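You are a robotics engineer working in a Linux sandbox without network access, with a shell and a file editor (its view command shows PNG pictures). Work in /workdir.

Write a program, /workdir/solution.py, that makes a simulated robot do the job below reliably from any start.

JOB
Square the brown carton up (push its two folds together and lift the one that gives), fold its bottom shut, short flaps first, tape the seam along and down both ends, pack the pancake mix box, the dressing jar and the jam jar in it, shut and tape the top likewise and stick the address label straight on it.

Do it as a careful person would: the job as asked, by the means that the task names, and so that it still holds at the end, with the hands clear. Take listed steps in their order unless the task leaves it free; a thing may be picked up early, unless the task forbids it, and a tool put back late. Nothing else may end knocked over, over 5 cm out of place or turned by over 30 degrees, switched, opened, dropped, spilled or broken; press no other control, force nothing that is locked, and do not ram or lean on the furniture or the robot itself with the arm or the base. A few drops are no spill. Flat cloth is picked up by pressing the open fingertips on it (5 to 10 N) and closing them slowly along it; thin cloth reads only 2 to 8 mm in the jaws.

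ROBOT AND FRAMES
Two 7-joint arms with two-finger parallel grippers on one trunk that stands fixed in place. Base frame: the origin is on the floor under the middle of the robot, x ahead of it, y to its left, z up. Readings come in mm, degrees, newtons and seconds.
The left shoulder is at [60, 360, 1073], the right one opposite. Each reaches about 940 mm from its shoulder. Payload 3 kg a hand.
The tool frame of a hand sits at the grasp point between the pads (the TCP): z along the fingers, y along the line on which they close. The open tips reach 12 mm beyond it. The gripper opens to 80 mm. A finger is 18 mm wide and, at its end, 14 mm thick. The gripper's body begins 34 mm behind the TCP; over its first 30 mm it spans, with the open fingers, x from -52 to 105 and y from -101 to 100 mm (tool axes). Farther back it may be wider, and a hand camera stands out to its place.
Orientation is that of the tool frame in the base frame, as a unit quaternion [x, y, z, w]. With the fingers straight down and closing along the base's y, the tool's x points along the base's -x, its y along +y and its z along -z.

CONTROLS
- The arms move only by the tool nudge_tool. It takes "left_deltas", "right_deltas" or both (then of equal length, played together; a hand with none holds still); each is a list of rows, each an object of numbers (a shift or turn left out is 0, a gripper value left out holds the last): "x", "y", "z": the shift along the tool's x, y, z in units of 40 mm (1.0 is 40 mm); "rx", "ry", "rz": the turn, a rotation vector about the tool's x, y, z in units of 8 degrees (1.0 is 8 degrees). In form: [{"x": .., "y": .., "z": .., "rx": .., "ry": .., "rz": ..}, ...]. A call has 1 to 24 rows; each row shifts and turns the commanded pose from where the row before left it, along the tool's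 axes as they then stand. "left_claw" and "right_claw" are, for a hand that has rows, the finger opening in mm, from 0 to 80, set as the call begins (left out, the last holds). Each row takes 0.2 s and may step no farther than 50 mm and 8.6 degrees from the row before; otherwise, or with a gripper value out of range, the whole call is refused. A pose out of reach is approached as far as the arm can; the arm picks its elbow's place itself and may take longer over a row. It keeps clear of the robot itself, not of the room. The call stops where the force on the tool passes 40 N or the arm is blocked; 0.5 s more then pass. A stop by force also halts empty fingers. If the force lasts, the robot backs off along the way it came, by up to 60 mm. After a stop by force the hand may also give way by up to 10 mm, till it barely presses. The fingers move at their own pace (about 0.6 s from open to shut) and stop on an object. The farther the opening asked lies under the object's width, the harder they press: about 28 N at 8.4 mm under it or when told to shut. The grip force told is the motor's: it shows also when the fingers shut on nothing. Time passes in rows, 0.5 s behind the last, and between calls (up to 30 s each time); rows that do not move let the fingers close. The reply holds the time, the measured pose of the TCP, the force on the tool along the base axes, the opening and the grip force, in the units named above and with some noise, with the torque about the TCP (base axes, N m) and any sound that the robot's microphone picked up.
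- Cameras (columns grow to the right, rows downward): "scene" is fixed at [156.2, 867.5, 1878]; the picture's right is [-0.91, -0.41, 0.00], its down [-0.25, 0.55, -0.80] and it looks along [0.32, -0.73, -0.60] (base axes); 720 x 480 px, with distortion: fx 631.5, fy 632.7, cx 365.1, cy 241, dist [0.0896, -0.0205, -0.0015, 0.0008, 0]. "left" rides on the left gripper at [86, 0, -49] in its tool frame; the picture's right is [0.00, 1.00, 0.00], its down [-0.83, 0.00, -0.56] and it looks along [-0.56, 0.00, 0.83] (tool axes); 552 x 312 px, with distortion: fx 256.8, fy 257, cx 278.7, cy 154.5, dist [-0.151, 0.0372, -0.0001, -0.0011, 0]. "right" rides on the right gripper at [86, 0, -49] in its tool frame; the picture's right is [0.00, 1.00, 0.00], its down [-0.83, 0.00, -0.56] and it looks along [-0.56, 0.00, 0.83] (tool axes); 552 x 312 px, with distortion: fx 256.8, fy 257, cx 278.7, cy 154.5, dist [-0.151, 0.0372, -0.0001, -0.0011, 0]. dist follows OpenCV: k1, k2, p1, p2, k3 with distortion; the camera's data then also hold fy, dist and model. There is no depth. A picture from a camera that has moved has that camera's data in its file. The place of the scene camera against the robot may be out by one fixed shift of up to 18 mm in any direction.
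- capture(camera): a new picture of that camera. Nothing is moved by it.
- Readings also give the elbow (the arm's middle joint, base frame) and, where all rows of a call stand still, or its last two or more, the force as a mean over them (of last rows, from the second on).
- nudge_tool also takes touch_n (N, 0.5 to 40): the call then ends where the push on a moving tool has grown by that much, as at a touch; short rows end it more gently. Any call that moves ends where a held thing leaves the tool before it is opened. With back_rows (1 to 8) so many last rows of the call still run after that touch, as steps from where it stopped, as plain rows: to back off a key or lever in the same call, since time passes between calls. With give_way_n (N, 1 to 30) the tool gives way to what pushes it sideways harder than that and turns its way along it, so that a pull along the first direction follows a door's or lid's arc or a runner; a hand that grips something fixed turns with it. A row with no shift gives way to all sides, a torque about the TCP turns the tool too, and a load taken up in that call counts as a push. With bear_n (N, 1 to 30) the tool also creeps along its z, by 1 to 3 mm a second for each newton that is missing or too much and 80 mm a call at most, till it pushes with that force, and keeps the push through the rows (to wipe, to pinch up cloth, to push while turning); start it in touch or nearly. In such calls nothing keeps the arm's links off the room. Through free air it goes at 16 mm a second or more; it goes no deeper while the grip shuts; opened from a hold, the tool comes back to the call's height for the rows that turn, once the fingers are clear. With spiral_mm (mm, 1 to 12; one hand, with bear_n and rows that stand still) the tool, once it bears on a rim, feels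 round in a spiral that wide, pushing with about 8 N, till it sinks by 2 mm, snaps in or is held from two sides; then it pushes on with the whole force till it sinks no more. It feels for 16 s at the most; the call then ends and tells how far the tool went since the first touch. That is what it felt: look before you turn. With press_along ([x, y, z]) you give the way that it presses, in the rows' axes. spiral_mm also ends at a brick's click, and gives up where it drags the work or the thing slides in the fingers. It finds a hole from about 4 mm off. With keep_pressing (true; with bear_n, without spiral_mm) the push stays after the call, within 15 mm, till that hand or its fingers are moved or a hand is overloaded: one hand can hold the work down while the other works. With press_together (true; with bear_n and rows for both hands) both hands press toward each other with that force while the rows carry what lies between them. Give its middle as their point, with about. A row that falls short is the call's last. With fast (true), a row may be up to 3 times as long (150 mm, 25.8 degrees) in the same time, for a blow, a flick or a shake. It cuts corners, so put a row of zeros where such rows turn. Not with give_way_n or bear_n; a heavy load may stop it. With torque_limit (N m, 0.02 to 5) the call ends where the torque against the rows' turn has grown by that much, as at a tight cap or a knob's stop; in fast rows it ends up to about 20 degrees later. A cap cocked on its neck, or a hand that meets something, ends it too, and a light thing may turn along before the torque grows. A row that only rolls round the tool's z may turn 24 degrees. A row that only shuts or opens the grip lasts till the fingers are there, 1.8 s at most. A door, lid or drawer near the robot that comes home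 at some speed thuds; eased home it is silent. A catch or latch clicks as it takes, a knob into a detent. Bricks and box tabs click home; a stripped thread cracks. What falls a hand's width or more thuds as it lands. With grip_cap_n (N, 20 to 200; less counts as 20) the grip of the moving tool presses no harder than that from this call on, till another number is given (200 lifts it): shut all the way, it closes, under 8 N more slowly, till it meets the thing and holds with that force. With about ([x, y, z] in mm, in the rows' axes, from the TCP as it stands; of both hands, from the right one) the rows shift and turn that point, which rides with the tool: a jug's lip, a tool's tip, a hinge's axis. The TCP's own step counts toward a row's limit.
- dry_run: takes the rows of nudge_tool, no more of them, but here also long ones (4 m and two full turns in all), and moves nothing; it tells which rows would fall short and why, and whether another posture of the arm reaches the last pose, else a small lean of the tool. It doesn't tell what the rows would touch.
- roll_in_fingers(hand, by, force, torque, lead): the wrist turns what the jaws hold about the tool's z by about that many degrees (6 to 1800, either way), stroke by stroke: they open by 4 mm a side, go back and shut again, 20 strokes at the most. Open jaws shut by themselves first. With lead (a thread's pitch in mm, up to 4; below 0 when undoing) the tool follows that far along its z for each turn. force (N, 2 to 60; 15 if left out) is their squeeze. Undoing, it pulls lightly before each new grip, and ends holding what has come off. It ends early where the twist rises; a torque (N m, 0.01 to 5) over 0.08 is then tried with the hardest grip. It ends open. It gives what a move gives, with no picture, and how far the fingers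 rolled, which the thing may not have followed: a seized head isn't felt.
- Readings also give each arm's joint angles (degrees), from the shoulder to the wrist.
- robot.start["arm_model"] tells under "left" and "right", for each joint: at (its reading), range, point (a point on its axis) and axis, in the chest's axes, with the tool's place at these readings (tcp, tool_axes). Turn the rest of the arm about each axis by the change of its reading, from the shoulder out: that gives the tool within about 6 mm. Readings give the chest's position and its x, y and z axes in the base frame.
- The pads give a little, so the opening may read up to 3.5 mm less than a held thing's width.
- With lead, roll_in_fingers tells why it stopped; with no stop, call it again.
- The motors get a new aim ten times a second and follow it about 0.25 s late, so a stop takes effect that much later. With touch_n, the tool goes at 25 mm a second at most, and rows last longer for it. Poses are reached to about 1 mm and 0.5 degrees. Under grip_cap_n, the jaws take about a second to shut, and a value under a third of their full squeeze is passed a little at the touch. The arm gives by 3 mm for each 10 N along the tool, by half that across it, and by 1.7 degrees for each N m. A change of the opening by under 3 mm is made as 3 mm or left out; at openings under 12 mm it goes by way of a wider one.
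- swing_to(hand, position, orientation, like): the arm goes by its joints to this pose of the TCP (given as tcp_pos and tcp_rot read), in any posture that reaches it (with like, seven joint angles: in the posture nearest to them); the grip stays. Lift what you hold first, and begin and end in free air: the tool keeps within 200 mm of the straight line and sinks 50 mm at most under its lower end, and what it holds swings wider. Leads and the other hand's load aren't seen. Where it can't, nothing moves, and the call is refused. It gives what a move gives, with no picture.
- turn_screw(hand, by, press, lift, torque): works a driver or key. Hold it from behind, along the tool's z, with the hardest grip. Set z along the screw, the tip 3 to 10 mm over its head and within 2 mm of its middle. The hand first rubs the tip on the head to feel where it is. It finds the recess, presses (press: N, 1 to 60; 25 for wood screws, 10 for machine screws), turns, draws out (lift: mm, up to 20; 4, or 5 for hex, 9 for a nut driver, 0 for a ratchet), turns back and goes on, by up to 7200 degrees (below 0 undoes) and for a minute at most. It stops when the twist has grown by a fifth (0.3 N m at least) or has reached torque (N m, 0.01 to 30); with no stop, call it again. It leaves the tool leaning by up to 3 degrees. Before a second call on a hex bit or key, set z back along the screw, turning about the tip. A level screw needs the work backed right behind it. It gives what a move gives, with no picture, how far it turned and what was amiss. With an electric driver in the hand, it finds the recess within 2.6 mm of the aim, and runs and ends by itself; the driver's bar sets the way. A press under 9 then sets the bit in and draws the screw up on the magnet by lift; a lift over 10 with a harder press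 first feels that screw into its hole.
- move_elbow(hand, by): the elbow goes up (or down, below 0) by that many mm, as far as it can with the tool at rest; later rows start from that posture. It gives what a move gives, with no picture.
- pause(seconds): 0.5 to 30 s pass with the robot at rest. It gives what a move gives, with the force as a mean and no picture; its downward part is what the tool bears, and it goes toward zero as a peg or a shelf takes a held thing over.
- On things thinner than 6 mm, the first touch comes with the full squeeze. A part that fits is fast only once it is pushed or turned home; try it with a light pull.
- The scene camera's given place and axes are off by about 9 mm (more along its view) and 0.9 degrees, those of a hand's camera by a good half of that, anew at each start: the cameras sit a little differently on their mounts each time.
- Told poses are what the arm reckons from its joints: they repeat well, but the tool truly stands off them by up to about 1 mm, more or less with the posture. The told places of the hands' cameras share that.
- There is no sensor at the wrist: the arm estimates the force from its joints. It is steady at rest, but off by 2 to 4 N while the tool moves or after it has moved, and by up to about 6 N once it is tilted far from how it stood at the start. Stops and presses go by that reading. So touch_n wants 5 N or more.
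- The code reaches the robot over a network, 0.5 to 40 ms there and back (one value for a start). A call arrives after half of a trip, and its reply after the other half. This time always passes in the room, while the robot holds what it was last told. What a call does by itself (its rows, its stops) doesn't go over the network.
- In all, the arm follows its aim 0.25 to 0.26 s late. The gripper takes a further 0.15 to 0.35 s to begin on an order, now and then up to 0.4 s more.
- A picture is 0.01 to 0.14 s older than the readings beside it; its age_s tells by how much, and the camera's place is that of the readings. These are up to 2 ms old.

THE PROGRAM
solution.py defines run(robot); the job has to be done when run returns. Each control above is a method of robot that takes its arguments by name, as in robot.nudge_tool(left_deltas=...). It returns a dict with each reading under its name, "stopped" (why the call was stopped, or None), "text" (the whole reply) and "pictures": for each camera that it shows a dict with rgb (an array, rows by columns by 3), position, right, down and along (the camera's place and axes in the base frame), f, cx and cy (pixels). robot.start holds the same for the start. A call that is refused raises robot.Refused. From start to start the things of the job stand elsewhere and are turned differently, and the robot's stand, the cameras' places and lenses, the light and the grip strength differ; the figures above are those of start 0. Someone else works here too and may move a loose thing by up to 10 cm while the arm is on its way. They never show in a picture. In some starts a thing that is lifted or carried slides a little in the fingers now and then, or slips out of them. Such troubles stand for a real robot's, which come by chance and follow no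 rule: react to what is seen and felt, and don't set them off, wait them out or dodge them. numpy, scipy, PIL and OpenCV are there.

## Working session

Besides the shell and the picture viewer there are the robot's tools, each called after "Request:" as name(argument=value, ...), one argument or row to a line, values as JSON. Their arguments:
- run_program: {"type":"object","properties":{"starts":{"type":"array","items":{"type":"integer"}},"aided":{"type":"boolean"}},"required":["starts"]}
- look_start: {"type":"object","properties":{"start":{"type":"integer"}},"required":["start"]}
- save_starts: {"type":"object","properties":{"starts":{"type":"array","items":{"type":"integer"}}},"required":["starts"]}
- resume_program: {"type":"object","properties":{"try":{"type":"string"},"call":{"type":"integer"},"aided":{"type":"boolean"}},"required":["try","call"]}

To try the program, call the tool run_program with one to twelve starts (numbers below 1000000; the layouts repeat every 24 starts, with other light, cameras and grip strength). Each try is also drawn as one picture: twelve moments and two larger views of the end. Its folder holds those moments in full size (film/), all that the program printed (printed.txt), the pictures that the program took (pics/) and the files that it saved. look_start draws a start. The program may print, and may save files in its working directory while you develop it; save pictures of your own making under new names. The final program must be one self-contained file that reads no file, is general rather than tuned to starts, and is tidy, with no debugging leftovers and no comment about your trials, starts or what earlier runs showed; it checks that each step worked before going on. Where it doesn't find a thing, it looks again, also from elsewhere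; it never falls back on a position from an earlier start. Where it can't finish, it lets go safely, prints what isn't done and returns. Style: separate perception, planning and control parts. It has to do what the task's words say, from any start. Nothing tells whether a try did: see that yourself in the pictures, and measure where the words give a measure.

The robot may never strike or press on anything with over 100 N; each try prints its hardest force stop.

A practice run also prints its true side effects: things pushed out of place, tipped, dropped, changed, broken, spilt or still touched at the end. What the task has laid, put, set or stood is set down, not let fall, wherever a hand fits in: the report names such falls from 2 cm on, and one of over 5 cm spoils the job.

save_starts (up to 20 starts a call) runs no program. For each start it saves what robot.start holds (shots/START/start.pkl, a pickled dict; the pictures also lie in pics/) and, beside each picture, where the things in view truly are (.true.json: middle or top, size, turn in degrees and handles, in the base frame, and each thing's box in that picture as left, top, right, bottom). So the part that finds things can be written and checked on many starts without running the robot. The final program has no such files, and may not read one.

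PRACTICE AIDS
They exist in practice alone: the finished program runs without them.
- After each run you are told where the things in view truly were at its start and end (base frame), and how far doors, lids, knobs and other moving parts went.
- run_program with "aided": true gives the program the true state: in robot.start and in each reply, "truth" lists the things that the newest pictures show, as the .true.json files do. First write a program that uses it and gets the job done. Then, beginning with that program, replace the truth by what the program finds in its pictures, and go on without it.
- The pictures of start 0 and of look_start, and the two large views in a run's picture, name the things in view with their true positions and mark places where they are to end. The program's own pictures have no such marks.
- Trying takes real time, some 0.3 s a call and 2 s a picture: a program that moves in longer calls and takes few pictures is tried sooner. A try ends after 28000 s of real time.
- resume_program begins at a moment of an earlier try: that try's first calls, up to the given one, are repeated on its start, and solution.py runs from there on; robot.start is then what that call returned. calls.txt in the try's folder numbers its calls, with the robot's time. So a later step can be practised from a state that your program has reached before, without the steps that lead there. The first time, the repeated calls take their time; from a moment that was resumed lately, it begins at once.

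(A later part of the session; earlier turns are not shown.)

```bash
cd /workdir; cat src/10_geometry.py src/15_things.py
```

```text
"""Square up a flat carton, tape its bottom, pack three goods, tape its top and label it.

Parts: geometry, perception, planning, control.  Units: mm, degrees, newtons; base frame.
"""
import contextlib
import functools
import itertools
import math
import re

import cv2
import numpy as np
from scipy import sparse

# =============================================================================================
# Geometry
# =============================================================================================

X, Y, Z = np.eye(3)
HANDS = ('left', 'right')
OTHER = {'left': 'right', 'right': 'left'}


class Trouble(Exception):
    """A step did not work out."""


def vec(*values):
    return np.array(values, float)


def unit(v):
    return np.asarray(v, float) / np.linalg.norm(v)


def level(v):
    return vec(v[0], v[1], 0)


def sin(degrees):
    return math.sin(math.radians(degrees))


def cos(degrees):
    return math.cos(math.radians(degrees))


def wrap(degrees, period=360):
    return (degrees + period / 2) % period - period / 2


def ramp(x, xs, ys):
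    return float(np.interp(x, xs, ys))


def span(first, last, step):
    return np.linspace(first, last, 1 + max(1, math.ceil(abs(last - first) / step)))


def heading(degrees):
    return vec(cos(degrees), sin(degrees), 0)


def bearing(v):
    return math.degrees(math.atan2(v[1], v[0]))


def from_rotvec(radians):
    return cv2.Rodrigues(np.asarray(radians, float))[0]


def to_rotvec(R):
    return cv2.Rodrigues(np.ascontiguousarray(R))[0].ravel()


def turn(axis, degrees):
    return from_rotvec(unit(axis) * math.radians(degrees))


def axes(z, x):
    """The rotation with this z axis whose x axis is nearest to x."""
    z = unit(z)
    x = unit(x - z * (z @ x))
    return np.column_stack([x, np.cross(z, x), z])


def leaning(camera_side, degrees):
    """Fingers down, the camera toward camera_side and raised by leaning the hand away from it."""
    side = unit(level(camera_side))
    return axes(side * sin(degrees) - Z * cos(degrees), side * cos(degrees) + Z * sin(degrees))


DOWN = leaning(-X, 0)


class Pose:
    """A place and an orientation."""

    def __init__(self, p, R=np.eye(3)):
        self.p, self.R = np.asarray(p, float), R

    @staticmethod
    def upright(p, yaw):
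        return Pose(p, turn(Z, yaw))

    @staticmethod
    def touching(point, R, tip):
        """The pose with orientation R whose own point tip lies at point."""
        return Pose(point - R @ tip, R)

    x = property(lambda self: self.R[:, 0])
    y = property(lambda self: self.R[:, 1])
    z = property(lambda self: self.R[:, 2])
    yaw = property(lambda self: bearing(self.x))

    def __matmul__(self, other):
        return Pose(self.p + self.R @ other.p, self.R @ other.R)

    def inverse(self):
        return Pose(-self.R.T @ self.p, self.R.T)

    def at(self, x, y, z):
        return self.p + self.R @ (x, y, z)

    def outer(self, points):
        return np.asarray(points) @ self.R.T + self.p

    def inner(self, points):
        return (np.asarray(points) - self.p) @ self.R

    def moved(self, shift):
        return Pose(self.p + shift, self.R)

    def raised(self, by):
        return self.moved(Z * by)

    def at_height(self, z):
        return self.raised(z - self.p[2])

    def backed(self, by):
        return self.moved(-self.z * by)

    def angle_to(self, other):
        return math.degrees(np.linalg.norm(to_rotvec(self.R.T @ other.R)))

    def distance_to(self, other):
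        return float(np.linalg.norm(self.p - other.p))

    def toward(self, other, share):
        return Pose(self.p + (other.p - self.p) * share, self.R @ from_rotvec(to_rotvec(self.R.T @ other.R) * share))


def shifted(pose, change, about=None):
    """A pose shifted along x and y and turned about the upright through a point."""
    about, spin = pose.p if about is None else about, turn(Z, change[2])
    return Pose(about + spin @ (pose.p - about) + level(change), spin @ pose.R)


def between(first, last, count=8):
    return [first.toward(last, share) for share in np.linspace(0, 1, count + 1)]


def subdivide(paths, step, swivel):
    """Fills in equally long lists of poses, in step with each other; their first poses are left out."""
    filled = [[] for _ in paths]
    for k in range(1, len(paths[0])):
        count = max(max(1, math.ceil(path[k - 1].distance_to(path[k]) / step - 1e-3),
                        math.ceil(path[k - 1].angle_to(path[k]) / swivel - 1e-3)) for path in paths)
        for path, out in zip(paths, filled):
            out += [path[k - 1].toward(path[k], i / count) for i in range(1, count + 1)]
    return filled


class Solid:
    """A block: the pose of its middle and its size.  Fingers and loads may come close to a support."""

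    def __init__(self, pose, size, support=False):
        self.pose, self.half, self.support = pose, np.asarray(size, float) / 2, support

    def placed(self, pose):
        return Solid(pose @ self.pose, 2 * self.half, self.support)

    def corners(self):
        return self.pose.outer(np.array(list(itertools.product((-1, 1), repeat=3))) * self.half)

    def distance(self, points):
        out = np.abs(self.pose.inner(points)) - self.half
        return np.linalg.norm(np.maximum(out, 0), axis=-1) + np.minimum(out.max(axis=-1), 0)

    def surface(self, spacing=25):
        """Points all over the block's faces."""
        ticks = [np.linspace(-h, h, 1 + math.ceil(2 * h / spacing)) for h in self.half]
        grid = np.stack(np.meshgrid(*ticks), -1).reshape(-1, 3)
        return self.pose.outer(grid[(np.abs(grid) >= self.half - 1e-6).any(axis=1)])


def block(x, y, z, support=False):
    """The solid between these limits along each axis."""
    limits = np.array([x, y, z], float)
    return Solid(Pose(limits.mean(axis=1)), np.abs(limits[:, 1] - limits[:, 0]), support)


def clearance(points, solids, radii=0):
    """The least distance from balls to solids, along the last axis of the balls."""
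    least = np.full(np.shape(points)[:-2], 999.0)
    for solid in solids:
        least = np.minimum(least, (solid.distance(points) - radii).min(axis=-1, initial=999))
    return least


# ---------------------------------------------------------------------------------------------
# The shapes of the things
# ---------------------------------------------------------------------------------------------

CAMERA_SLANT = 34
CAMERA = Pose((86, 0, -49), turn(Y, -CAMERA_SLANT) @ turn(Z, 90))      # in the tool frame
NO_LOAD = np.zeros((0, 4))                      # lists of balls hold x, y, z and radius

CARD, LENGTH, WIDTH, FLAP = 3.5, 210, 150, 75.5
LONG_HINGE, SHORT_HINGE = 50.5, 47.0            # from the middle of the walls
RIGHT, FAR, LEFT, NEAR = range(4)               # the walls; left and right are the long ones
ON_FLAPS, ON_BOTTOM = LONG_HINGE + FLAP, LONG_HINGE + CARD / 2      # height of the middle over the table
SHUT, SPRUNG = (90, 90, 90, 90), (45, 88, 52, 88)      # the flaps' angles when shut, and when let go without tape


class Carton:
    """The carton: x along its long walls, y across them, z toward the flaps that are worked on."""

    def __init__(self, pose, upper=(0, 0, 0, 0), lower=(0, 0, 0, 0), skew=90, taped=False):
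        self.pose, self.upper, self.lower, self.skew, self.taped = pose, tuple(upper), tuple(lower), skew, taped

    def changed(self, **values):
        return Carton(**{**vars(self), **values})

    def with_flap(self, wall, angle):
        return self.changed(upper=[angle if k == wall else old for k, old in enumerate(self.upper)])

    @staticmethod
    def lying(floor, skew):
        """The carton on the long wall whose middle is floor, with its z toward -x of floor."""
        return Carton(floor @ Pose((0, -cos(skew) * WIDTH / 2, sin(skew) * WIDTH / 2 + CARD), np.column_stack([-Y, Z, -X])), skew=skew)

    def sheared(self, skew):
        return Carton.lying(self.floor(), skew) if self.lies() else self.changed(skew=skew)

    def stands(self):
        return self.pose.z[2] > 0.5

    def lies(self):
        return self.pose.y[2] > 0.5

    def floor(self):
        """The frame on the table under a lying carton."""
        return self.pose @ Carton.lying(Pose((0, 0, 0)), self.skew).pose.inverse()

    def lid(self):
        """The frame in the middle of the upper face of the shut carton."""
        return self.pose @ Pose((0, 0, ON_BOTTOM))

    def wall(self, k):
        """The middle of a wall: y outward, z along the tube."""
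        ring = [X * x * LENGTH / 2 + heading(self.skew) * y * WIDTH / 2 for x, y in ((-1, -1), (1, -1), (1, 1), (-1, 1))]
        along = unit(ring[(k + 1) % 4] - ring[k])
        outward = np.cross(along, Z)
        middle = (ring[k] + ring[(k + 1) % 4]) / 2 + outward * CARD / 2
        return self.pose @ Pose(middle, np.column_stack([-along, outward, Z]))

    def flap(self, k, angle=None, end=1):
        """The middle of a flap's hinge: y along its outer face's normal, z toward its free edge."""
        angle = (self.upper if end > 0 else self.lower)[k] if angle is None else angle
        hinge = SHORT_HINGE if k % 2 else LONG_HINGE
        return self.wall(k) @ Pose((0, 0, end * hinge), turn(Y, 90 - 90 * end) @ turn(X, angle))

    def holds(self, place):
        return self.lower == SHUT and (np.abs(self.pose.inner(place.p)[:2]) < (LENGTH / 2, WIDTH / 2)).all()

    def solids(self):
        plates = []
        for k in range(4):
            half, hinge = (WIDTH / 2, SHORT_HINGE) if k % 2 else (LENGTH / 2, LONG_HINGE)
            plates.append(block((-half, half), (-CARD / 2, CARD / 2), (-hinge, hinge)).placed(self.wall(k)))
            plates += [block((2 - half, half - 2), (-CARD / 2, CARD / 2), (0, FLAP)).placed(self.flap(k, end=end))
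                       for end in (1, -1)]
        return plates


# The other things have their frame on the table under their middle.
PANCAKE, DRESSING, JAM, GUN, FEEDER, LABEL, LEAFLET, TABLE, CARTON = (
    'pancake mix box', 'dressing jar', 'jam jar', 'tape gun', 'label feeder', 'label', 'leaflet', 'table', 'carton')
GOODS = (PANCAKE, DRESSING, JAM)
PANCAKE_SIZE, JAR_RADIUS, JAR_HEIGHT = (105, 54, 42), 25, 65
GUN_HUB, GUN_ROLLER, GUN_GRIP = vec(37.5, 12.5, 53), vec(141.5, -49, 27), vec(-42, -17, 29)
ROLLER_RADIUS, HANDLE_WIDTH, KNOB_WIDTH, TAPE_WIDTH = 12.5, 22, 27.5, 48
FEEDER_HEIGHT, LABEL_LENGTH, LABEL_WIDTH = 75, 114, 76
LABEL_END = vec(-83, 0, FEEDER_HEIGHT)          # the middle of the label's free end, in the feeder's frame
TABLE_DEPTH, TABLE_WIDTH = 499, 935             # x of the table points from its near edge to the wall
BEFORE_ROBOT = Pose((780, -260, 740))           # where the table is looked for, at the height of its top
JAR_SHAPE = [Solid(Pose((0, 0, JAR_HEIGHT / 2), turn(Z, angle)), (2 * JAR_RADIUS, 26, JAR_HEIGHT)) for angle in (0, 60, 120)]
SHAPES = {
    PANCAKE: [Solid(Pose((0, 0, PANCAKE_SIZE[2] / 2)), PANCAKE_SIZE)],
    DRESSING: JAR_SHAPE,
    JAM: JAR_SHAPE,
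    GUN: [Solid(Pose(GUN_HUB * (1, 1, 0) + 28 * Z, turn(Z, angle)), (105, 34, 56)) for angle in range(0, 180, 36)]
    + [block((-153, -20), (-29, -5), (12, 46)), block((70, 154), (-62, -18), (0, 54))],
    FEEDER: [block((-59, 59), (-60, 60), (0, FEEDER_HEIGHT)), block((-84, 0), (-38, 38), (FEEDER_HEIGHT - 3, FEEDER_HEIGHT + 3))],
    LEAFLET: [Solid(Pose((-14, 0, 145), turn(Y, 19.5)), (14, 420, 310)), block((-68, 68), (-210, 210), (0, 25))],
    TABLE: [block((-TABLE_DEPTH / 2, TABLE_DEPTH / 2), (-TABLE_WIDTH / 2, TABLE_WIDTH / 2), (-60, 0), support=True),
            block((TABLE_DEPTH / 2, 900), (-2000, 2000), (-740, 1500))],
}


class Room:
    """What is known to stand where."""

    def __init__(self):
        self.places = {}
        self.carton = None

    @contextlib.contextmanager
    def without(self, names):
        """The room as it would be without these things."""
        hidden = {name: self.places.pop(name) for name in names}
        try:
            yield
        finally:
            self.places.update(hidden)

    def solids(self, *but):
        found = [solid.placed(pose) for name, pose in self.places.items() if name not in but for solid in SHAPES[name]]
        return found + (self.carton.solids() if self.carton and CARTON not in but else [])
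```

```bash
cd /workdir; cat src/40_plans.py
```

```text
# =============================================================================================
# Planning: the paths of the steps
# =============================================================================================

SIDES = {'left': 1, 'right': -1}
LONG_WALLS = {'left': LEFT, 'right': RIGHT}


def by_hand(pairs):
    return {hand: [pair[hand] for pair in pairs] for hand in pairs[0]}


# ---- squaring the carton up

def fold_grip(floor, skew, left_push, right_push):
    """Fingertips in the notches of both folds.  The left hand leans out as the wall rises toward its camera."""
    lean = ramp(skew, (15, 30, 45, 60, 70, 90), (10, 12, 25, 38, 45, 63))
    left_height = max(CARD, 1.5 + 18 * sin(lean), 2 + 61 * sin(lean) - 56 * cos(lean))
    crease = floor.at(0, -LENGTH / 2, CARD)
    left = crease + floor.y * math.sqrt(LENGTH ** 2 - (left_height - CARD) ** 2) + Z * (left_height - CARD)
    right = crease + (Z * sin(skew) - floor.y * cos(skew)) * (WIDTH - right_push)
    return {'left': Pose.touching(left + unit(right - left) * left_push, leaning(-floor.y, lean), TIP_CAMERA_SIDE),
            'right': Pose.touching(right, leaning(floor.y, 10), TIP_CAMERA_SIDE)}


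def fold_approach(floor, skew=2):
    apart = fold_grip(floor, skew, -7, -7)
    return {hand: [pose.raised(110), pose.raised(12), pose] for hand, pose in apart.items()}


def fold_lift(start, goal, first=2):
    """The folds are pushed together and the right one is lifted, while the carton is slid to its goal."""
    pairs = []
    for skew in span(first, 90, 4):
        push = ramp(skew, (6, 15, 30, 45, 70, 78), (8, 6, 4, 3, 3, 1))
        pairs.append(fold_grip(start.toward(goal, ramp(skew, (max(20, first), 86), (0, 1))), skew, push, push))
    return by_hand(pairs + [fold_grip(goal, 90, 1, 4)])


def fold_release(floor):
    pose = fold_grip(floor, 90, 1, 4)['left']
    return [pose.moved(floor.y * 8 - Z * 3), pose.moved(floor.y * 22 - Z * 2), pose.moved(floor.y * 45 + Z * 60),
            pose.moved(floor.y * 60 + Z * 200)]


def fold_arc(floor, first, last):
    """The right fingertips alone carry their fold on, bearing on it so that the carton stays put."""
    return [fold_grip(floor, skew, 0, ramp(skew, (90, 115, 133), (4, 2.5, 1.5)) if last > first else -1)['right']
            for skew in span(first, last, 4)]


# ---- standing it up

def flap_pinch(carton, aside, camera):
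    """A level hand on the edge of the uppermost flap of the lying tube."""
    flap = carton.flap(LEFT)
    pointing = turn(Z, -20) @ -flap.z
    return Pose(flap.at(0, 0, FLAP - 11) + carton.floor().y * aside, axes(pointing, camera * np.cross(Z, pointing)))


def standing_up(carton, place):
    """The carton's poses from lying to standing on its flaps at a place."""
    floor, poses = carton.floor(), []
    swivel = wrap(place.yaw - floor.yaw + 90, 180)
    swivel += 180 if swivel < 0 else 0
    for share in np.linspace(0, 1, 13):
        tip = 90 * ramp(share, (0, 0.7), (0, 1))
        under = (WIDTH / 2 + CARD) * cos(tip) + ON_FLAPS * sin(tip)
        middle = floor.p + (place.p - floor.p) * share + Z * (under + 25)
        poses.append(Pose(middle, turn(Z, swivel * ramp(share, (0.1, 1), (0, 1))) @ turn(floor.y, tip) @ carton.pose.R))
    return poses + [poses[-1].raised(-19), poses[-1].raised(-26.5)]


def flap_slide(carton, goal, camera):
    """A hand comes down on the edge of the right flap of the standing carton, and slides the carton by it."""
    flap = carton.flap(RIGHT)
    pinch = Pose(flap.at(0, 0, FLAP - 10), axes(-flap.z, camera * flap.x))
    return [pinch.backed(50)] + riding(pinch, [carton.pose, carton.pose.raised(1), goal.raised(1)])


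# ---- folding the flaps

def short_fold(carton, wall, angle, press):
    """The shut right fingertips ride on the free edge of a short flap."""
    inward = -carton.wall(wall).y
    edge = carton.flap(wall, min(angle, 90)).at(0, CARD / 2, FLAP) + carton.pose.y * 15 - inward * 2
    sunk = press + 59 * math.tan(math.radians(max(0, angle - 90)))
    return Pose.touching(edge - Z * sunk, leaning(carton.pose.y, 28), TIP_FAR_SIDE)


def short_folding(carton, wall):
    first = carton.upper[wall]
    touch = short_fold(carton, wall, first, 0)
    fold = [short_fold(carton, wall, angle, ramp(angle, (0, 20, 45, 90), (6, 4.5, 2, 0.5)))
            for angle in span(first, 110, 5)]
    back = [short_fold(carton, wall, angle, -2) for angle in span(100, 40, 10)]
    return [touch.raised(35), touch.raised(4)], fold, back + [back[-1].raised(40)]


def short_hold(carton, angle):
    """The right fingertips on the free edges of both short flaps, and the opening with which they keep to the edges."""
    height = SHORT_HINGE + FLAP * cos(angle) + CARD / 2 * sin(angle) - 0.5
    return (Pose.touching(carton.pose.at(0, 15, height), leaning(carton.pose.y, 28), TIP_FAR_SIDE),
            ramp(angle, (55, 65, 75, 90), (80, 68, 60, 56)))


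def long_fold(carton, hand, angle, press):
    """Shut fingertips ride on the free edge of a long flap; the left ones keep clear of the holding hand."""
    along, out, back, twist = (-85, 35, 35, 18) if hand == 'left' else (36, 30, 5, 0)
    box, wall = carton.pose, LONG_WALLS[hand]
    pointing = -Z - carton.wall(wall).y * math.tan(math.radians(out)) + box.x * math.tan(math.radians(back))
    edge = carton.flap(wall, angle).at(0, CARD / 2, FLAP) + box.x * along
    return Pose.touching(edge - Z * press, axes(pointing, -box.x) @ turn(Z, twist), TIP_CAMERA_SIDE)


def long_folding(carton, hand, first, last):
    return [long_fold(carton, hand, angle, ramp(angle, (-30, 0, 20, 45, 90), (3, 4.5, 5.5, 2.5, 0)))
            for angle in span(first, last, 5)]


def seam_press(carton, depth=11):
    """The left fingertips astride the seam, at its near end."""
    lid = carton.lid()
    return Pose.touching(lid.at(-82, 0, -depth), leaning(-lid.x, -35), TIP_CAMERA_SIDE)


def side_press(carton, depth=13):
    """The left fingertips on the left flap, beside the gun's track."""
    lid = carton.lid()
    return Pose.touching(lid.at(20, 52, -depth), leaning(lid.y, -45), TIP_CAMERA_SIDE)


# ---- turning it over

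SQUEEZE = 9              # mm by which each hand is sent into its wall


def tipped(carton, site):
    """The carton after a quarter turn: from bottom up on to its far end, and from there upright."""
    if carton.stands():
        return carton.changed(pose=site @ Pose((15, 0, LENGTH / 2 + CARD), turn(Y, 90) @ turn(Z, 90 - carton.skew)))
    return Carton(site.raised(ON_BOTTOM), lower=SHUT, skew=180 - carton.skew)


def pivot(carton, aside):
    """An upright frame between the long walls, aside from their middle along the tube."""
    return Pose(carton.pose.at(0, 0, aside), axes(carton.pose.y, np.cross(carton.pose.y, Z)) @ turn(X, 90))


def wall_press(middle, side, angle, cone, press):
    """Fingertips on a long wall; the wrist points toward the robot at angle 0 and straight up at 90."""
    outward = side * middle.y
    wrist = outward * sin(cone) + (middle.z * sin(angle) - middle.x * cos(angle)) * cos(cone)
    return Pose.touching(middle.p + outward * (WIDTH / 2 + CARD - press), axes(-wrist, outward), TIP_FAR_SIDE)


def squeeze(middle, turned, press):
    """The left fingertips are a pivot; the open right ones turn the carton about it."""
    return {'left': wall_press(middle, 1, 75, 50, press), 'right': wall_press(middle, -1, 35 + turned, 45, press)}


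def quarter_turn(carton, site):
    """Both hands' paths: down beside the carton, on to its walls, round with it, off the walls, and up."""
    aside = 0 if carton.stands() else 10
    start, goal = pivot(carton, -aside), pivot(tipped(carton, site), aside)
    below, beside = start.p[2] - site.p[2], goal.p[2] - site.p[2]
    turning = [squeeze(start.raised(12), 0, SQUEEZE)]
    for turned in span(0, 90, 7.5):
        height = site.p[2] + below * cos(turned) + beside * sin(turned) + 14
        turning.append(squeeze(start.toward(goal, turned / 90).at_height(height), turned, SQUEEZE))
    return [by_hand(pairs) for pairs in (
        [squeeze(start.raised(130), 0, -25), squeeze(start, 0, -25), squeeze(start, 0, -6)],
        [squeeze(start, 0, SQUEEZE)],
        turning + [squeeze(goal.raised(5), 90, SQUEEZE), squeeze(goal.raised(-0.5), 90, SQUEEZE)],
        [squeeze(goal, 90, -15)],
        [squeeze(goal.raised(25), 90, -25), squeeze(goal.raised(190), 90, -60)])]


# ---- opening the top out for packing

def flap_push(flap, R, reach, face):
    """The fingertips' nearest edge on a flap's inner (-1) or outer (+1) face."""
    tip = min((TIP_CAMERA_SIDE, TIP_FAR_SIDE), key=lambda tip: face * (R @ tip) @ flap.y)
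    return Pose.touching(flap.at(0, face * CARD / 2, reach), R, tip)


def long_spread(carton, angle):
    lean = ramp(-angle, (0, 40, 90), (22, 20, 8))
    return {hand: flap_push(carton.flap(wall, angle), leaning(carton.wall(wall).y, -lean), 63, -1)
            for hand, wall in LONG_WALLS.items()}


def long_gather(carton, angle, lean=35):
    """The fingers lift the spread long flaps by their edges, then push on their outer faces."""
    poses = {}
    for hand, wall in LONG_WALLS.items():
        flap, R = carton.flap(wall, angle), leaning(carton.wall(wall).y, -lean)
        poses[hand] = (Pose.touching(flap.at(0, CARD / 2, FLAP), R, TIP_FAR_SIDE - 14 * Z) if angle < -lean
                       else Pose.touching(flap.at(0, CARD / 2, FLAP - 14), R, TIP_FAR_SIDE))
    return poses


# ---- taping

GUN_HOLD = Pose(GUN_GRIP, axes(-Z, -X))


def gun_pose(lid, along, height, pitch):
    """The gun with its roller's middle at this place over the seam, its handle raised by pitch."""
    forward, up = lid.x * cos(pitch) - Z * sin(pitch), lid.x * sin(pitch) + Z * cos(pitch)
    return Pose.touching(lid.at(along, 0, height), np.column_stack([forward, up, np.cross(forward, up)]), GUN_ROLLER)


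def tape_track(extra):
    """Stretches of (along, height, pitch) of the roller: up the far end, along the seam, down the near end.

    The roller is sent into the card, and farthest at the far end, where the gun yields most in the fingers."""
    end, (far_gap, top_gap, near_gap) = LENGTH / 2 + CARD, ROLLER_RADIUS - vec(8.5, 5, 4.5) - extra
    far = [(end + far_gap, height, 95) for height in (-44, -36, -28, -18, -9, 0)]
    far += [(end + ramp(a, (0, 90), (far_gap, top_gap)) * cos(a), top_gap * sin(a), 95 - a * 20 / 90) for a in span(15, 90, 15)]
    top = [(along, top_gap, ramp(along, (-end, end), (35, 75))) for along in span(end, -end, 12)]
    near = [(-end - near_gap * sin(a), top_gap * cos(a), 35 - a * 50 / 90) for a in span(10, 90, 10)]
    near += [(-end - near_gap, height, -15) for height in (-8, -18, -28, -38, -48)]
    return far, top, near


def taping(lid, sunk=0, extra=0):
    """The hand's paths along the three stretches and for the cut, with a gun that has sunk so far out of the fingers.

    For the cut the roller backs off the near end and the handle rises, till the blade faces the wall."""
    tracks = *tape_track(extra), [(-135, -46, pitch) for pitch in span(-15, 55, 7)]
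    return [[gun_pose(lid, *stop) @ GUN_HOLD.raised(sunk) for stop in track] for track in tracks]


# ---- labelling

LABEL_ASIDE = 36         # from the seam
LABEL_BALLS = np.array([(x, 0, z, radius) for x in (-20, 20) for z, radius in ((50, 22), (85, 36))], float)


def label_hold(frame, point, pitch, camera):
    """A hand that points along the frame's x and down by pitch, closing in the upright plane."""
    return Pose(point, axes(frame.x * cos(pitch) - Z * sin(pitch), camera * frame.y))


def label_peeling(feeder, camera):
    pinch = label_hold(feeder, feeder.outer(LABEL_END + (6, 0, 13)), 37, camera)
    lifts = ((0, 10), (8, 30), (25, 60), (45, 90), (50, 130))
    return [pinch.backed(45), pinch] + [pinch.moved(feeder.x * ahead + Z * up) for ahead, up in lifts]


def label_laying(lid, camera):
    """The hanging label's far end is set on a long flap, and the hand comes down in an arc round it."""
    end = lid.at(LABEL_LENGTH / 2, LABEL_ASIDE, 0)
    arc = [label_hold(lid, end + 106 * (Z * sin(angle) - lid.x * cos(angle)), 45, camera) for angle in span(55, 12.5, 5)]
    return [arc[0].raised(50)] + arc


def label_pin(lid, depth):
    """The shut left fingertips on the far part of the label, with the hand leaning out of the right one's way."""
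    R = leaning(turn(Z, -15) @ lid.y, -45) @ turn(Z, 75)
    return Pose.touching(lid.at(36, LABEL_ASIDE, -depth), R, -np.sign(R[2]) * (9, 14, 12))


def label_dab(lid, along, depth):
    return Pose.touching(lid.at(along, LABEL_ASIDE, -depth), leaning(-lid.x, 0), 12 * Z)


# ---- taking things

def good_grasp(name, place, camera_side, lean):
    """The fingertips near the top of a good, which leaves the hand high above it."""
    height, aside = (PANCAKE_SIZE[2] - (5 if lean else 0), 0) if name == PANCAKE else (JAR_HEIGHT - 1, -lean / 5)
    return Pose(place.at(0, 0, height) + camera_side * aside, leaning(camera_side, lean))


def hub_hold(gun, azimuth, lean, short):
    """The fingertips on both sides of the gun's low knob, or pressed on its roll so far short of the knob."""
    outward = heading(azimuth)
    ahead, depth = (-short, 7) if short else (ramp(lean, (10, 20, 45), (-5, -1.5, 2)), 1)
    return Pose.touching(gun.outer(GUN_HUB) + outward * ahead - Z * depth, leaning(outward, lean), TIP_FAR_SIDE)


def flat_press(floor, depth):
    """The open fingertips on the middle of the flat carton."""
    return Pose.touching(floor.at(0, -WIDTH / 2, 12 - depth), leaning(-floor.x, 0), 12 * Z)


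def riding(pose, places):
    """The poses of a hand that goes with a thing through these places; it has this pose at the first."""
    hold = places[0].inverse() @ pose
    return [place @ hold for place in places]


def load_balls(name, hold):
    """Small balls all over a thing that is held; hold is the tool's pose in the thing's frame."""
    points = hold.inner(np.vstack([solid.surface(55) for solid in SHAPES[name]]))
    return np.column_stack([points, np.full(len(points), 2.0)])


# ---- looking

SURVEY_VIEWS = ((-60, -280, -25), (-20, -20, 5), (-80, 240, 40),              # the target on the table, and the azimuth
                (60, -330, 0), (60, 330, 55), (-120, 0, 25), (0, -200, 30), (0, 200, 15))
CALIBRATING_VIEWS = ((170, 8, 340), (85, 24, 400), (0, 0, 280), (-80, 24, 340))              # azimuth, slant, distance
OTHER_VIEWS = ((0, 0, 0), (45, 10, 0), (-45, 10, 0), (-20, 5, 30), (20, 5, 0), (0, 15, 130), (-20, 25, 60), (-80, 0, 0), (80, 0, 0))


def viewpoint(target, azimuth, slant, distance):
    """The hand's pose whose camera looks at a target along azimuth, slanting so far from straight down."""
    sight = heading(azimuth) * sin(slant) - Z * cos(slant)
    return Pose.touching(target - sight * distance, leaning(-heading(azimuth), CAMERA_SLANT - slant), CAMERA.p)
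```

```bash
cd /workdir; cat src/45_choices.py; ls runs | grep 083
```

```text
# =============================================================================================
# Planning: where to work and how to take things
# =============================================================================================

BEST_SITE = vec(648, -215, 0)          # where both hands reach all of the carton best
FOLD_OFFSET = (-20, -110, 0)           # where the carton is squared up, from there
PARKS = {'left': Pose((400, 230, 1100), DOWN), 'right': Pose((430, -520, 1100), DOWN)}
UPRIGHT_REACH, KNOB_REACH = 790, 900   # from the shoulder: with the fingers straight down, and to the gun's knob
OUTLINES = {name: np.vstack([solid.surface(30) for solid in SHAPES[name]]) for name in (*GOODS, GUN)}
PACKING_LEANS = {PANCAKE: 15, DRESSING: -14, JAM: -14}
SHIFTING_LEANS = (0, -14, 14, -28, 28)
CARRYING_HEIGHTS = (16, JAR_HEIGHT + 14, 2 * ON_BOTTOM + FLAP + 14)
SLOTS = {PANCAKE: 0, DRESSING: 60, JAM: -60}      # along the carton


def hand_balls(poses, opening=0):
    balls = np.vstack([HAND_BALLS, finger_balls(opening)])
    return np.vstack([np.column_stack([pose.outer(balls[:, :3]), balls[:, 3]]) for pose in poses])


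GRIPPING_BALLS = np.vstack([(*GUN_GRIP, 0), hand_balls([GUN_HOLD, GUN_HOLD.raised(60)], 50)])      # in the gun's frame


def ball_room(balls, solids):
    return float(clearance(balls[:, :3], solids, balls[:, 3]))


def hand_room(poses, solids, opening=0):
    return ball_room(hand_balls(poses, opening), solids)


def gap(name, place, solids):
    return float(clearance(place.outer(OUTLINES[name]), solids))


class Slides:
    """The easiest ways by which the gun slides and turns, on a grid of places round the one it has."""

    STEPS, HALF = vec(10, 10, 8), np.array((36, 36, 16))

    def __init__(self, start, solids, toll):
        """toll tells for places of the gun's knob how much they are to be avoided."""
        self.start, self.knob, shape = start, start.outer(GUN_HUB), 2 * self.HALF + 1
        self.changes = (np.indices(shape).reshape(3, -1).T - self.HALF) * self.STEPS
        self.gaps = self.measure(solids)
        tolls = 1 + (np.maximum(16 - self.gaps, 0) / 4) ** 3 + toll(self.knob + self.changes * (1, 1, 0))
        tolls[(np.abs(self.changes) == self.HALF * self.STEPS).any(axis=1)] = 1e4
        moves = np.array([move for move in itertools.product((-1, 0, 1), repeat=3) if any(move)])
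        lengths = np.linalg.norm(moves * self.STEPS * (1, 1, 2), axis=1)
        graph = sparse.spdiags(np.outer(lengths, tolls), moves @ (shape[1] * shape[2], shape[2], 1), len(tolls), len(tolls))
        self.costs, self.previous = sparse.csgraph.dijkstra(graph.tocsr(), indices=len(tolls) // 2, return_predecessors=True)

    def measure(self, solids):
        """The gun's distance to the solids at each place, read from a map with 2 mm to the pixel."""
        free = np.ones((600, 600), np.uint8)
        for corners in (solid.corners() - self.knob for solid in solids):
            if corners[:, 2].min() < 10:
                cv2.fillConvexPoly(free, cv2.convexHull(np.rint(corners[:, 1::-1] / 2 + 300).astype(np.int32)), 0)
        distances, layers = 2 * cv2.distanceTransform(free, cv2.DIST_L2, 5) - 2, []
        for change in self.changes[:2 * self.HALF[2] + 1]:
            pixels = np.rint((shifted(self.start, change, self.knob).outer(OUTLINES[GUN]) - self.knob)[:, :2] / 2 + 300).astype(int)
            layers.append(np.min([distances[i:i + 361:5, j:j + 361:5] for i, j in np.unique(pixels, axis=0)], axis=0))
        return np.stack(layers, axis=-1).ravel()

    def place(self, cell):
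        return shifted(self.start, self.changes[cell], self.knob)

    def carried(self, points, cells):
        """Where points of the gun are at each of these places."""
        changes, points = self.changes[cells], self.start.outer(points) - self.knob
        angles = np.radians(changes[:, 2, None, None])
        return (points * (1, 1, 0) * np.cos(angles) + np.cross(Z, points) * np.sin(angles) + points * Z
                + self.knob + (changes * (1, 1, 0))[:, None])

    def nearest(self, place):
        change = (*(place.outer(GUN_HUB) - self.knob)[:2], wrap(place.yaw - self.start.yaw))
        return np.linalg.norm(self.changes - change, axis=1).argmin()

    def way(self, cell):
        """The places on the way to one of the grid, with the corners rounded."""
        cells = [cell]
        while self.previous[cells[-1]] >= 0:
            cells.append(self.previous[cells[-1]])
        changes = self.changes[cells[::-1]]
        changes[1:-1] = (changes[:-2] + changes[1:-1] + changes[2:]) / 3
        return [shifted(self.start, change, self.knob) for change in (*changes[:-1:2], changes[-1])]


class Planner:
    """Chooses places and grasps that suit the room and the arms."""

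    def __init__(self, arms, room):
        self.arms, self.room = arms, room

    def on_table(self, points):
        """How far inside the table's edges the outermost of these points is."""
        inside = vec(TABLE_DEPTH, TABLE_WIDTH) / 2 - np.abs(self.room.places[TABLE].inner(points)[..., :2])
        return inside.min(axis=(-2, -1))

    def out_from(self, hand, point):
        return (point - self.arms[hand].shoulder) * (1, 1, 0)

    def best(self, paths, *handled, hand='right', opening=0, enough=Routes.GOOD + 4):
        """The path that the arm can follow best."""
        solids, best = self.room.solids(*handled), (0, None)
        for path in paths:
            rating = self.arms[hand].best_rating(path, solids, finger_balls(opening))
            if rating > best[0]:
                best = rating, path
            if rating >= enough:
                break
        if best[1] is None:
            raise Trouble('the %s hand cannot reach there' % hand)
        return best[1]

    @staticmethod
    def slide(name, start, goal, solids):
        """The places through which a thing slides to a goal without meeting these solids, or None."""
        least = min(10, *(gap(name, place, solids) - 2 for place in (start, goal)))
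        middle, across = start.toward(goal, 0.5), np.cross(Z, unit(goal.p - start.p + 1e-6 * X))
        for bend in (0, -20, 20, -40, 40, -70, 70):
            way = between(start, middle.moved(across * bend), 4)[:-1] + between(middle.moved(across * bend), goal, 4)
            if clearance(np.vstack([place.outer(OUTLINES[name]) for place in way]), solids) >= least:
                return way
        return None

    # ---- the places of the carton

    def site(self):
        """Where the carton is to stand: as near the best place as the table allows."""
        table = self.room.places[TABLE]
        corners = block((-LENGTH / 2, LENGTH / 2), (-WIDTH / 2, WIDTH / 2), (0, 0)).corners()
        site = Pose(BEST_SITE).at_height(table.p[2])
        return site.moved(table.x * max(0, -TABLE_DEPTH / 2 - table.inner(site.outer(corners))[:, 0].min()))

    def fold_goal(self):
        site = self.site()
        goal = site @ Pose(FOLD_OFFSET)
        return goal.moved(self.room.places[TABLE].x * max(0, 10 - self.on_table(goal.outer([(-40, -105, 0), (-40, 105, 0)]))))

    def foldable(self, floor, spare):
        """Whether both hands get at the folds of the flat carton here, with so much to spare."""
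        poses = fold_grip(floor, 2, -7, -7)
        room = min(hand_room(poses.values(), self.obstacles(CARTON, *GOODS), 30) - 5,
                   830 - np.linalg.norm(self.out_from('left', poses['left'].p)),
                   self.on_table(floor.outer([(0, -LENGTH / 2, 0), (0, LENGTH / 2, 0)])) - 25,
                   25 - abs(floor.yaw))
        return room >= spare and self.arms['left'].best_rating(fold_lift(floor, self.fold_goal())['left'][::3]) > 8 + spare / 2

    def fold_start(self):
        """Where to slide the flat carton so that both hands get at its folds."""
        now, goal = self.room.carton.floor(), self.fold_goal()
        fixed = self.room.solids(CARTON, TABLE, *GOODS)
        outline = now.inner(np.vstack([solid.surface(60) for solid in self.room.carton.solids()]))
        places = [Pose.upright(goal.at(ahead, aside, 0), yaw) for ahead in range(-30, 91, 15) for aside in range(50, 231, 15)
                  for yaw in np.clip(now.yaw + vec(0, -10, 10, -20), -15, 15)]
        places.sort(key=lambda place: 2 * (place.p - goal.p) @ goal.y + place.distance_to(now) + 3 * place.angle_to(now))
        least = min(5, clearance(now.outer(outline), fixed) - 1)
        for place in places:
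            if all(clearance(pose.outer(outline), fixed) >= least for pose in between(now, place)) and self.foldable(place, 12):
                return place
        raise Trouble('there is no room to square the carton up')

    def working_space(self, flat=None):
        """Balls that fill what the carton and the hands sweep low over the table; flat is where the flat carton is slid."""
        site, now = self.site(), self.room.carton
        standing, upright = Carton(site.raised(ON_FLAPS)), Carton(site.raised(ON_BOTTOM))
        cartons, poses = [now] + [upright.changed(upper=(angle, 0, angle, 0)) for angle in (-100, -135)], []
        if flat is not None:
            goal = self.fold_goal()
            cartons += [Carton.lying(pose, 2) for pose in between(now.floor(), flat, 4)]
            cartons += [Carton.lying(pose, skew) for pose, skew in zip(between(flat, goal, 3), (20, 40, 65, 90))]
            cartons += [Carton(pose) for pose in standing_up(cartons[-1], site)[::2]]
            poses += fold_approach(flat)['left'] + fold_lift(flat, goal)['left'][::2] + fold_release(goal)
        if flat is not None or now.pose.p[2] > upright.pose.p[2] + 20:
            cartons += [Carton(site.moved(site.x * ahead).raised(ON_BOTTOM), lower=SHUT) for ahead in (-30, 30)]
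            for stage in (standing if flat is not None else now, tipped(standing, site)):
                poses += [pose for paths in quarter_turn(stage, site) for pose in paths['left']]
        poses += [long_spread(upright, angle)['left'] for angle in (-100, -135)]
        poses += taping(standing.lid())[0][:2]
        points = np.vstack([solid.surface(40) for carton in cartons for solid in carton.solids()])
        balls = np.vstack([hand_balls(poses, 30), np.column_stack([points, np.full(len(points), 6.0)])])
        return balls[balls[:, 2] - balls[:, 3] < site.p[2] + JAR_HEIGHT + 25]

    # ---- the goods

    def reaches(self, hand, pose, spare=0):
        """Whether a grasp is within the arm's reach, which grows as the hand leans toward its shoulder."""
        outward = self.out_from(hand, pose.p)
        return np.linalg.norm(outward) + spare < UPRIGHT_REACH + 165 * (pose.z @ unit(outward))

    def grasps(self, hand, name, place, leans, solids, spare=0, along=0):
        """The grasps of a good at a place that are within reach and clear of these solids, with so much to spare."""
        inward = bearing(-self.out_from(hand, place.p))
        sides = [place.yaw, place.yaw + 180] if name == PANCAKE else [inward + by for by in range(-180, 180, 20)]
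        sides.sort(key=lambda side: abs(wrap(side - inward)))
        for lean, side in itertools.product(leans, sides):
            grasp = good_grasp(name, place.moved(place.x * along), heading(side), lean)
            if self.reaches(hand, grasp, spare) and hand_room([grasp, grasp.raised(40), grasp.raised(90)], solids, 76) > 2 + spare / 2:
                yield grasp

    def any_grasps(self, name, solids):
        """The hands and grasps for shifting a good.  The pancake box is taken off its middle only if need be."""
        for offsets in ((0,), (-20, 20), (-32, 32)) if name == PANCAKE else ((0,),):
            found = [(hand, grasp) for lean in SHIFTING_LEANS for hand in ('right', 'left') for along in offsets
                     for grasp in self.grasps(hand, name, self.room.places[name], [lean], solids, along=along)]
            if found:
                break
        return found

    def obstacles(self, *but):
        return [solid for solid in self.room.solids(*but) if not solid.support]

    def in_way(self, name, place, space, margin=6):
        return ball_room(space, [solid.placed(place) for solid in SHAPES[name]]) < margin

    def at_its_turn(self, name):
        """What will stand round a good when it is to be packed."""
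        carton = self.room.carton if self.room.carton.lower == SHUT else Carton(self.site().raised(ON_BOTTOM), lower=SHUT)
        if carton.upper[LEFT] > -30:
            carton = carton.changed(upper=(-68, 0, -68, 0))
        return self.obstacles(CARTON, *GOODS[:GOODS.index(name) + 1]) + carton.solids()

    def packable(self, name, place, spare=0):
        """Whether the right hand will be able to take a good at this place as it has to for packing."""
        return any(self.grasps('right', name, place, [PACKING_LEANS[name]], self.at_its_turn(name), spare))

    def takeable(self, name, place, spare=0):
        """Whether a hand will be able to take a good at this place in some way."""
        solids = self.at_its_turn(name)
        return any(any(self.grasps(hand, name, place, SHIFTING_LEANS, solids, spare)) for hand in HANDS)

    def spare_places(self, name):
        """Free places on the table for a good, the nearest first.  The right side is needed till the carton is upright."""
        table, now = self.room.places[TABLE], self.room.places[name]
        others = self.obstacles(name)
        spots = np.array([table.at(x, y, 0) for x in np.arange(-TABLE_DEPTH / 2, TABLE_DEPTH / 2, 15)
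                          for y in np.arange(-TABLE_WIDTH / 4, TABLE_WIDTH / 2, 15)])
        spots = spots[(clearance(spots[:, None] + 8 * Z, others) > 45) & ((spots[:, 1] > BEST_SITE[1]) | (self.room.carton.lower == SHUT))]
        places = [Pose.upright(spot, now.yaw + by) for spot in spots for by in ((0, -30, 30, -60, 60, 90) if name == PANCAKE else (0,))]
        places.sort(key=lambda place: place.distance_to(now) + abs(wrap(place.yaw - now.yaw)))
        return (place for place in places if self.on_table(place.outer(OUTLINES[name])) > 10 and gap(name, place, others) > 24)

    def shifting(self, name, *wishes):
        """The hand and path that take a good to the nearest place that meets the first wish that can be met.

        The path begins above the good, goes down to it and ends with the good set down."""
        now, solids = self.room.places[name], self.obstacles(name)
        grasps = self.any_grasps(name, solids)
        for wish in wishes if grasps else ():
            tried = []
            for place in self.spare_places(name):
                if len(tried) > 30 or any(place.distance_to(old) + place.angle_to(old) < 25 for old in tried) or not wish(place):
                    continue
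                tried.append(place)
                ways = (self.slide(name, now.raised(height), place.raised(height), solids) for height in CARRYING_HEIGHTS)
                way = next(filter(None, ways), None)
                for hand, grasp in grasps if way else ():
                    path = [grasp.raised(90)] + riding(grasp, [now] + way + [place])
                    if (self.reaches(hand, path[-1]) and hand_room(path[1:] + [path[-1].raised(45)], solids, 66) > 2
                            and hand_room(path[2:-1], self.room.carton.solids(), 66) > 8
                            and self.arms[hand].best_rating(path, self.room.solids(name), finger_balls(70)) > 4):
                        return hand, path
        raise Trouble('the %s cannot be set aside' % name)

    def clearing(self, name, space):
        """The shift that takes a good out of the working space, if possible to where it can be packed from."""
        def aside(place):
            return not self.in_way(name, place, space, 16)

        return self.shifting(name, lambda place: aside(place) and self.packable(name, place, 8),
                             lambda place: aside(place) and self.takeable(name, place, 8), aside)

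    def fetching(self, name, space):
        """The shift that takes a good to where it can be packed from."""
        now = self.room.places[name]
        return self.shifting(name, lambda place: place.distance_to(now) > 20 and not self.in_way(name, place, space)
                             and self.packable(name, place, 14))

    def freeing(self, name, blocked, space):
        """The shift that takes a good away from another one, which the hands do not get at."""
        near = [solid.placed(self.room.places[blocked]) for solid in SHAPES[blocked]]
        least = gap(name, self.room.places[name], near) + 45
        return self.shifting(name, lambda place: gap(name, place, near) > least and not self.in_way(name, place, space))

    def packing(self, name):
        """The path that puts a good in the open carton.

        The pancake box goes in the middle, where the hand's body just fits lengthwise; it passes the flaps askew."""
        box = self.room.carton.pose
        slot = box @ Pose((SLOTS[name], 0, 2 * CARD - ON_BOTTOM))
        sides = [box.y, -box.y] if name == PANCAKE else [-box.x * np.sign(SLOTS[name])]
        rim = box.at(0, 0, LONG_HINGE)[2]
        clear = rim + FLAP + 12 + (PANCAKE_SIZE[2] if name == PANCAKE else JAR_HEIGHT)

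        def paths():
            lean, others = PACKING_LEANS[name], self.obstacles(name)
            for grasp in self.grasps('right', name, self.room.places[name], [lean], others):
                for side, askew in itertools.product(sides, (35, -35) if name == PANCAKE else (0,)):
                    put, entry = (good_grasp(name, slot, turn(Z, by) @ side, lean) for by in (0, askew))
                    lowering = [entry.at_height(rim + 25), put.at_height(rim + 5), put]
                    for crossing in crossings(grasp.at_height(clear), entry.at_height(clear)):
                        yield [grasp.raised(90), grasp] + crossing + lowering
        return 'right', self.best(paths(), name, CARTON, opening=70)

    # ---- the tape gun

    def grip_room(self, balls):
        """How much room the hand has at the gun's handle, from where GRIPPING_BALLS are; below 0 it cannot take the gun."""
        spare = UPRIGHT_REACH - 2 - np.linalg.norm((balls[..., 0, :] - self.arms['right'].shoulder)[..., :2], axis=-1)
        return np.minimum(spare, clearance(balls, self.obstacles(GUN), GRIPPING_BALLS[:, 3]) - 2)

    def gun_ready(self):
        return self.grip_room(self.room.places[GUN].outer(GRIPPING_BALLS[:, :3])) >= 0

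    def gun_slides(self):
        def toll(knobs):
            beyond = np.linalg.norm((knobs - self.arms['right'].shoulder)[:, :2], axis=1) - KNOB_REACH + 20
            return np.maximum(beyond, 0) / 10 + np.maximum(110 - self.on_table(knobs[:, None]), 0)
        return Slides(self.room.places[GUN], self.obstacles(GUN), toll)

    def gun_returning(self, home):
        slides = self.gun_slides()
        way = slides.way(slides.nearest(home))
        return way[:max(1, len(way) - 1)] + [home]

    def gun_fetching(self):
        """The gun's slide to a near place with room to take it by the handle."""
        slides, arm = self.gun_slides(), self.arms['right']
        cells = np.flatnonzero((slides.costs < 2500) & (slides.gaps > 3) & (slides.costs > 0))
        cells = cells[np.linalg.norm(self.out_from('right', slides.carried([GUN_GRIP], cells)[:, 0]), axis=1) < UPRIGHT_REACH]
        cells = cells[np.argsort(slides.costs[cells])[:6000]]
        room = np.minimum(self.grip_room(slides.carried(GRIPPING_BALLS[:, :3], cells)), slides.gaps[cells])
        order, failed = np.argsort(slides.costs[cells] + 30 * np.maximum(14 - room, 0)), []
        for cell in cells[order][room[order] > 3]:
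            if len(failed) < 20 and slides.changes[cell, 2] not in failed:
                grip, way = slides.place(cell) @ GUN_HOLD, slides.way(cell)
                if arm.best_rating([grip.raised(90), grip], self.room.solids(GUN), finger_balls(50)) > 4 and any(self.gun_holds(way[-2:], 0)):
                    return way
                failed.append(slides.changes[cell, 2])
        raise Trouble('there is no room to take the tape gun')

    def gun_holds(self, way, short):
        """The hand's paths that take the gun along a way: high above it, just above it, on it all the way, and up."""
        far = max(way, key=lambda place: np.linalg.norm(self.out_from('right', place.outer(GUN_HUB))))
        outward, fixed = bearing(self.out_from('right', far.outer(GUN_HUB))), self.obstacles(GUN)
        for lean, aside in itertools.product((22, 32, 41, 49, 10), (0, -15, 15, -30, 30, -50, 50)):
            path = riding(hub_hold(far, outward + aside, lean, short), [far] + way)[1:]
            if all(self.reaches('right', pose) for pose in path) and hand_room(path + [path[0].raised(30), path[-1].raised(30)], fixed, 50) > 4:
                yield [path[0].raised(130), path[0].raised(12)] + path + [path[-1].raised(50)]

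    def gun_dragging(self, way):
        """The path that takes the gun as far along a way as one hold does, and whether that is a pinch of its knob."""
        for short, count in itertools.product((0, 24, 34, 43), range(len(way), 1, -1)):
            length = way[0].distance_to(way[count - 1]) + way[0].angle_to(way[count - 1])
            if (count == len(way) or length > 20) and (not short or count == 2 or length < 60):
                try:
                    return self.best(self.gun_holds(way[:count], short), GUN, opening=50, enough=8), not short
                except Trouble:
                    continue
        raise Trouble('the right hand cannot slide the tape gun')

    # ---- the label

    def peeling(self):
        """The path that peels the label off, with the camera on a side that also suits the laying."""
        feeder, lid = self.room.places[FEEDER], self.room.carton.lid()
        arm, solids = self.arms['right'], self.room.solids(FEEDER, CARTON)
        camera = max((-1, 1), key=lambda camera: min(arm.best_rating(path, solids, finger_balls(0))
                                                     for path in (label_peeling(feeder, camera), label_laying(lid, camera))))
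        return 'right', label_peeling(feeder, camera)

083_start1
083_start12
083_start14
083_start15
083_start16
083_start18
083_start19
083_start20
083_start21
083_start23
083_start5
083_start7
```

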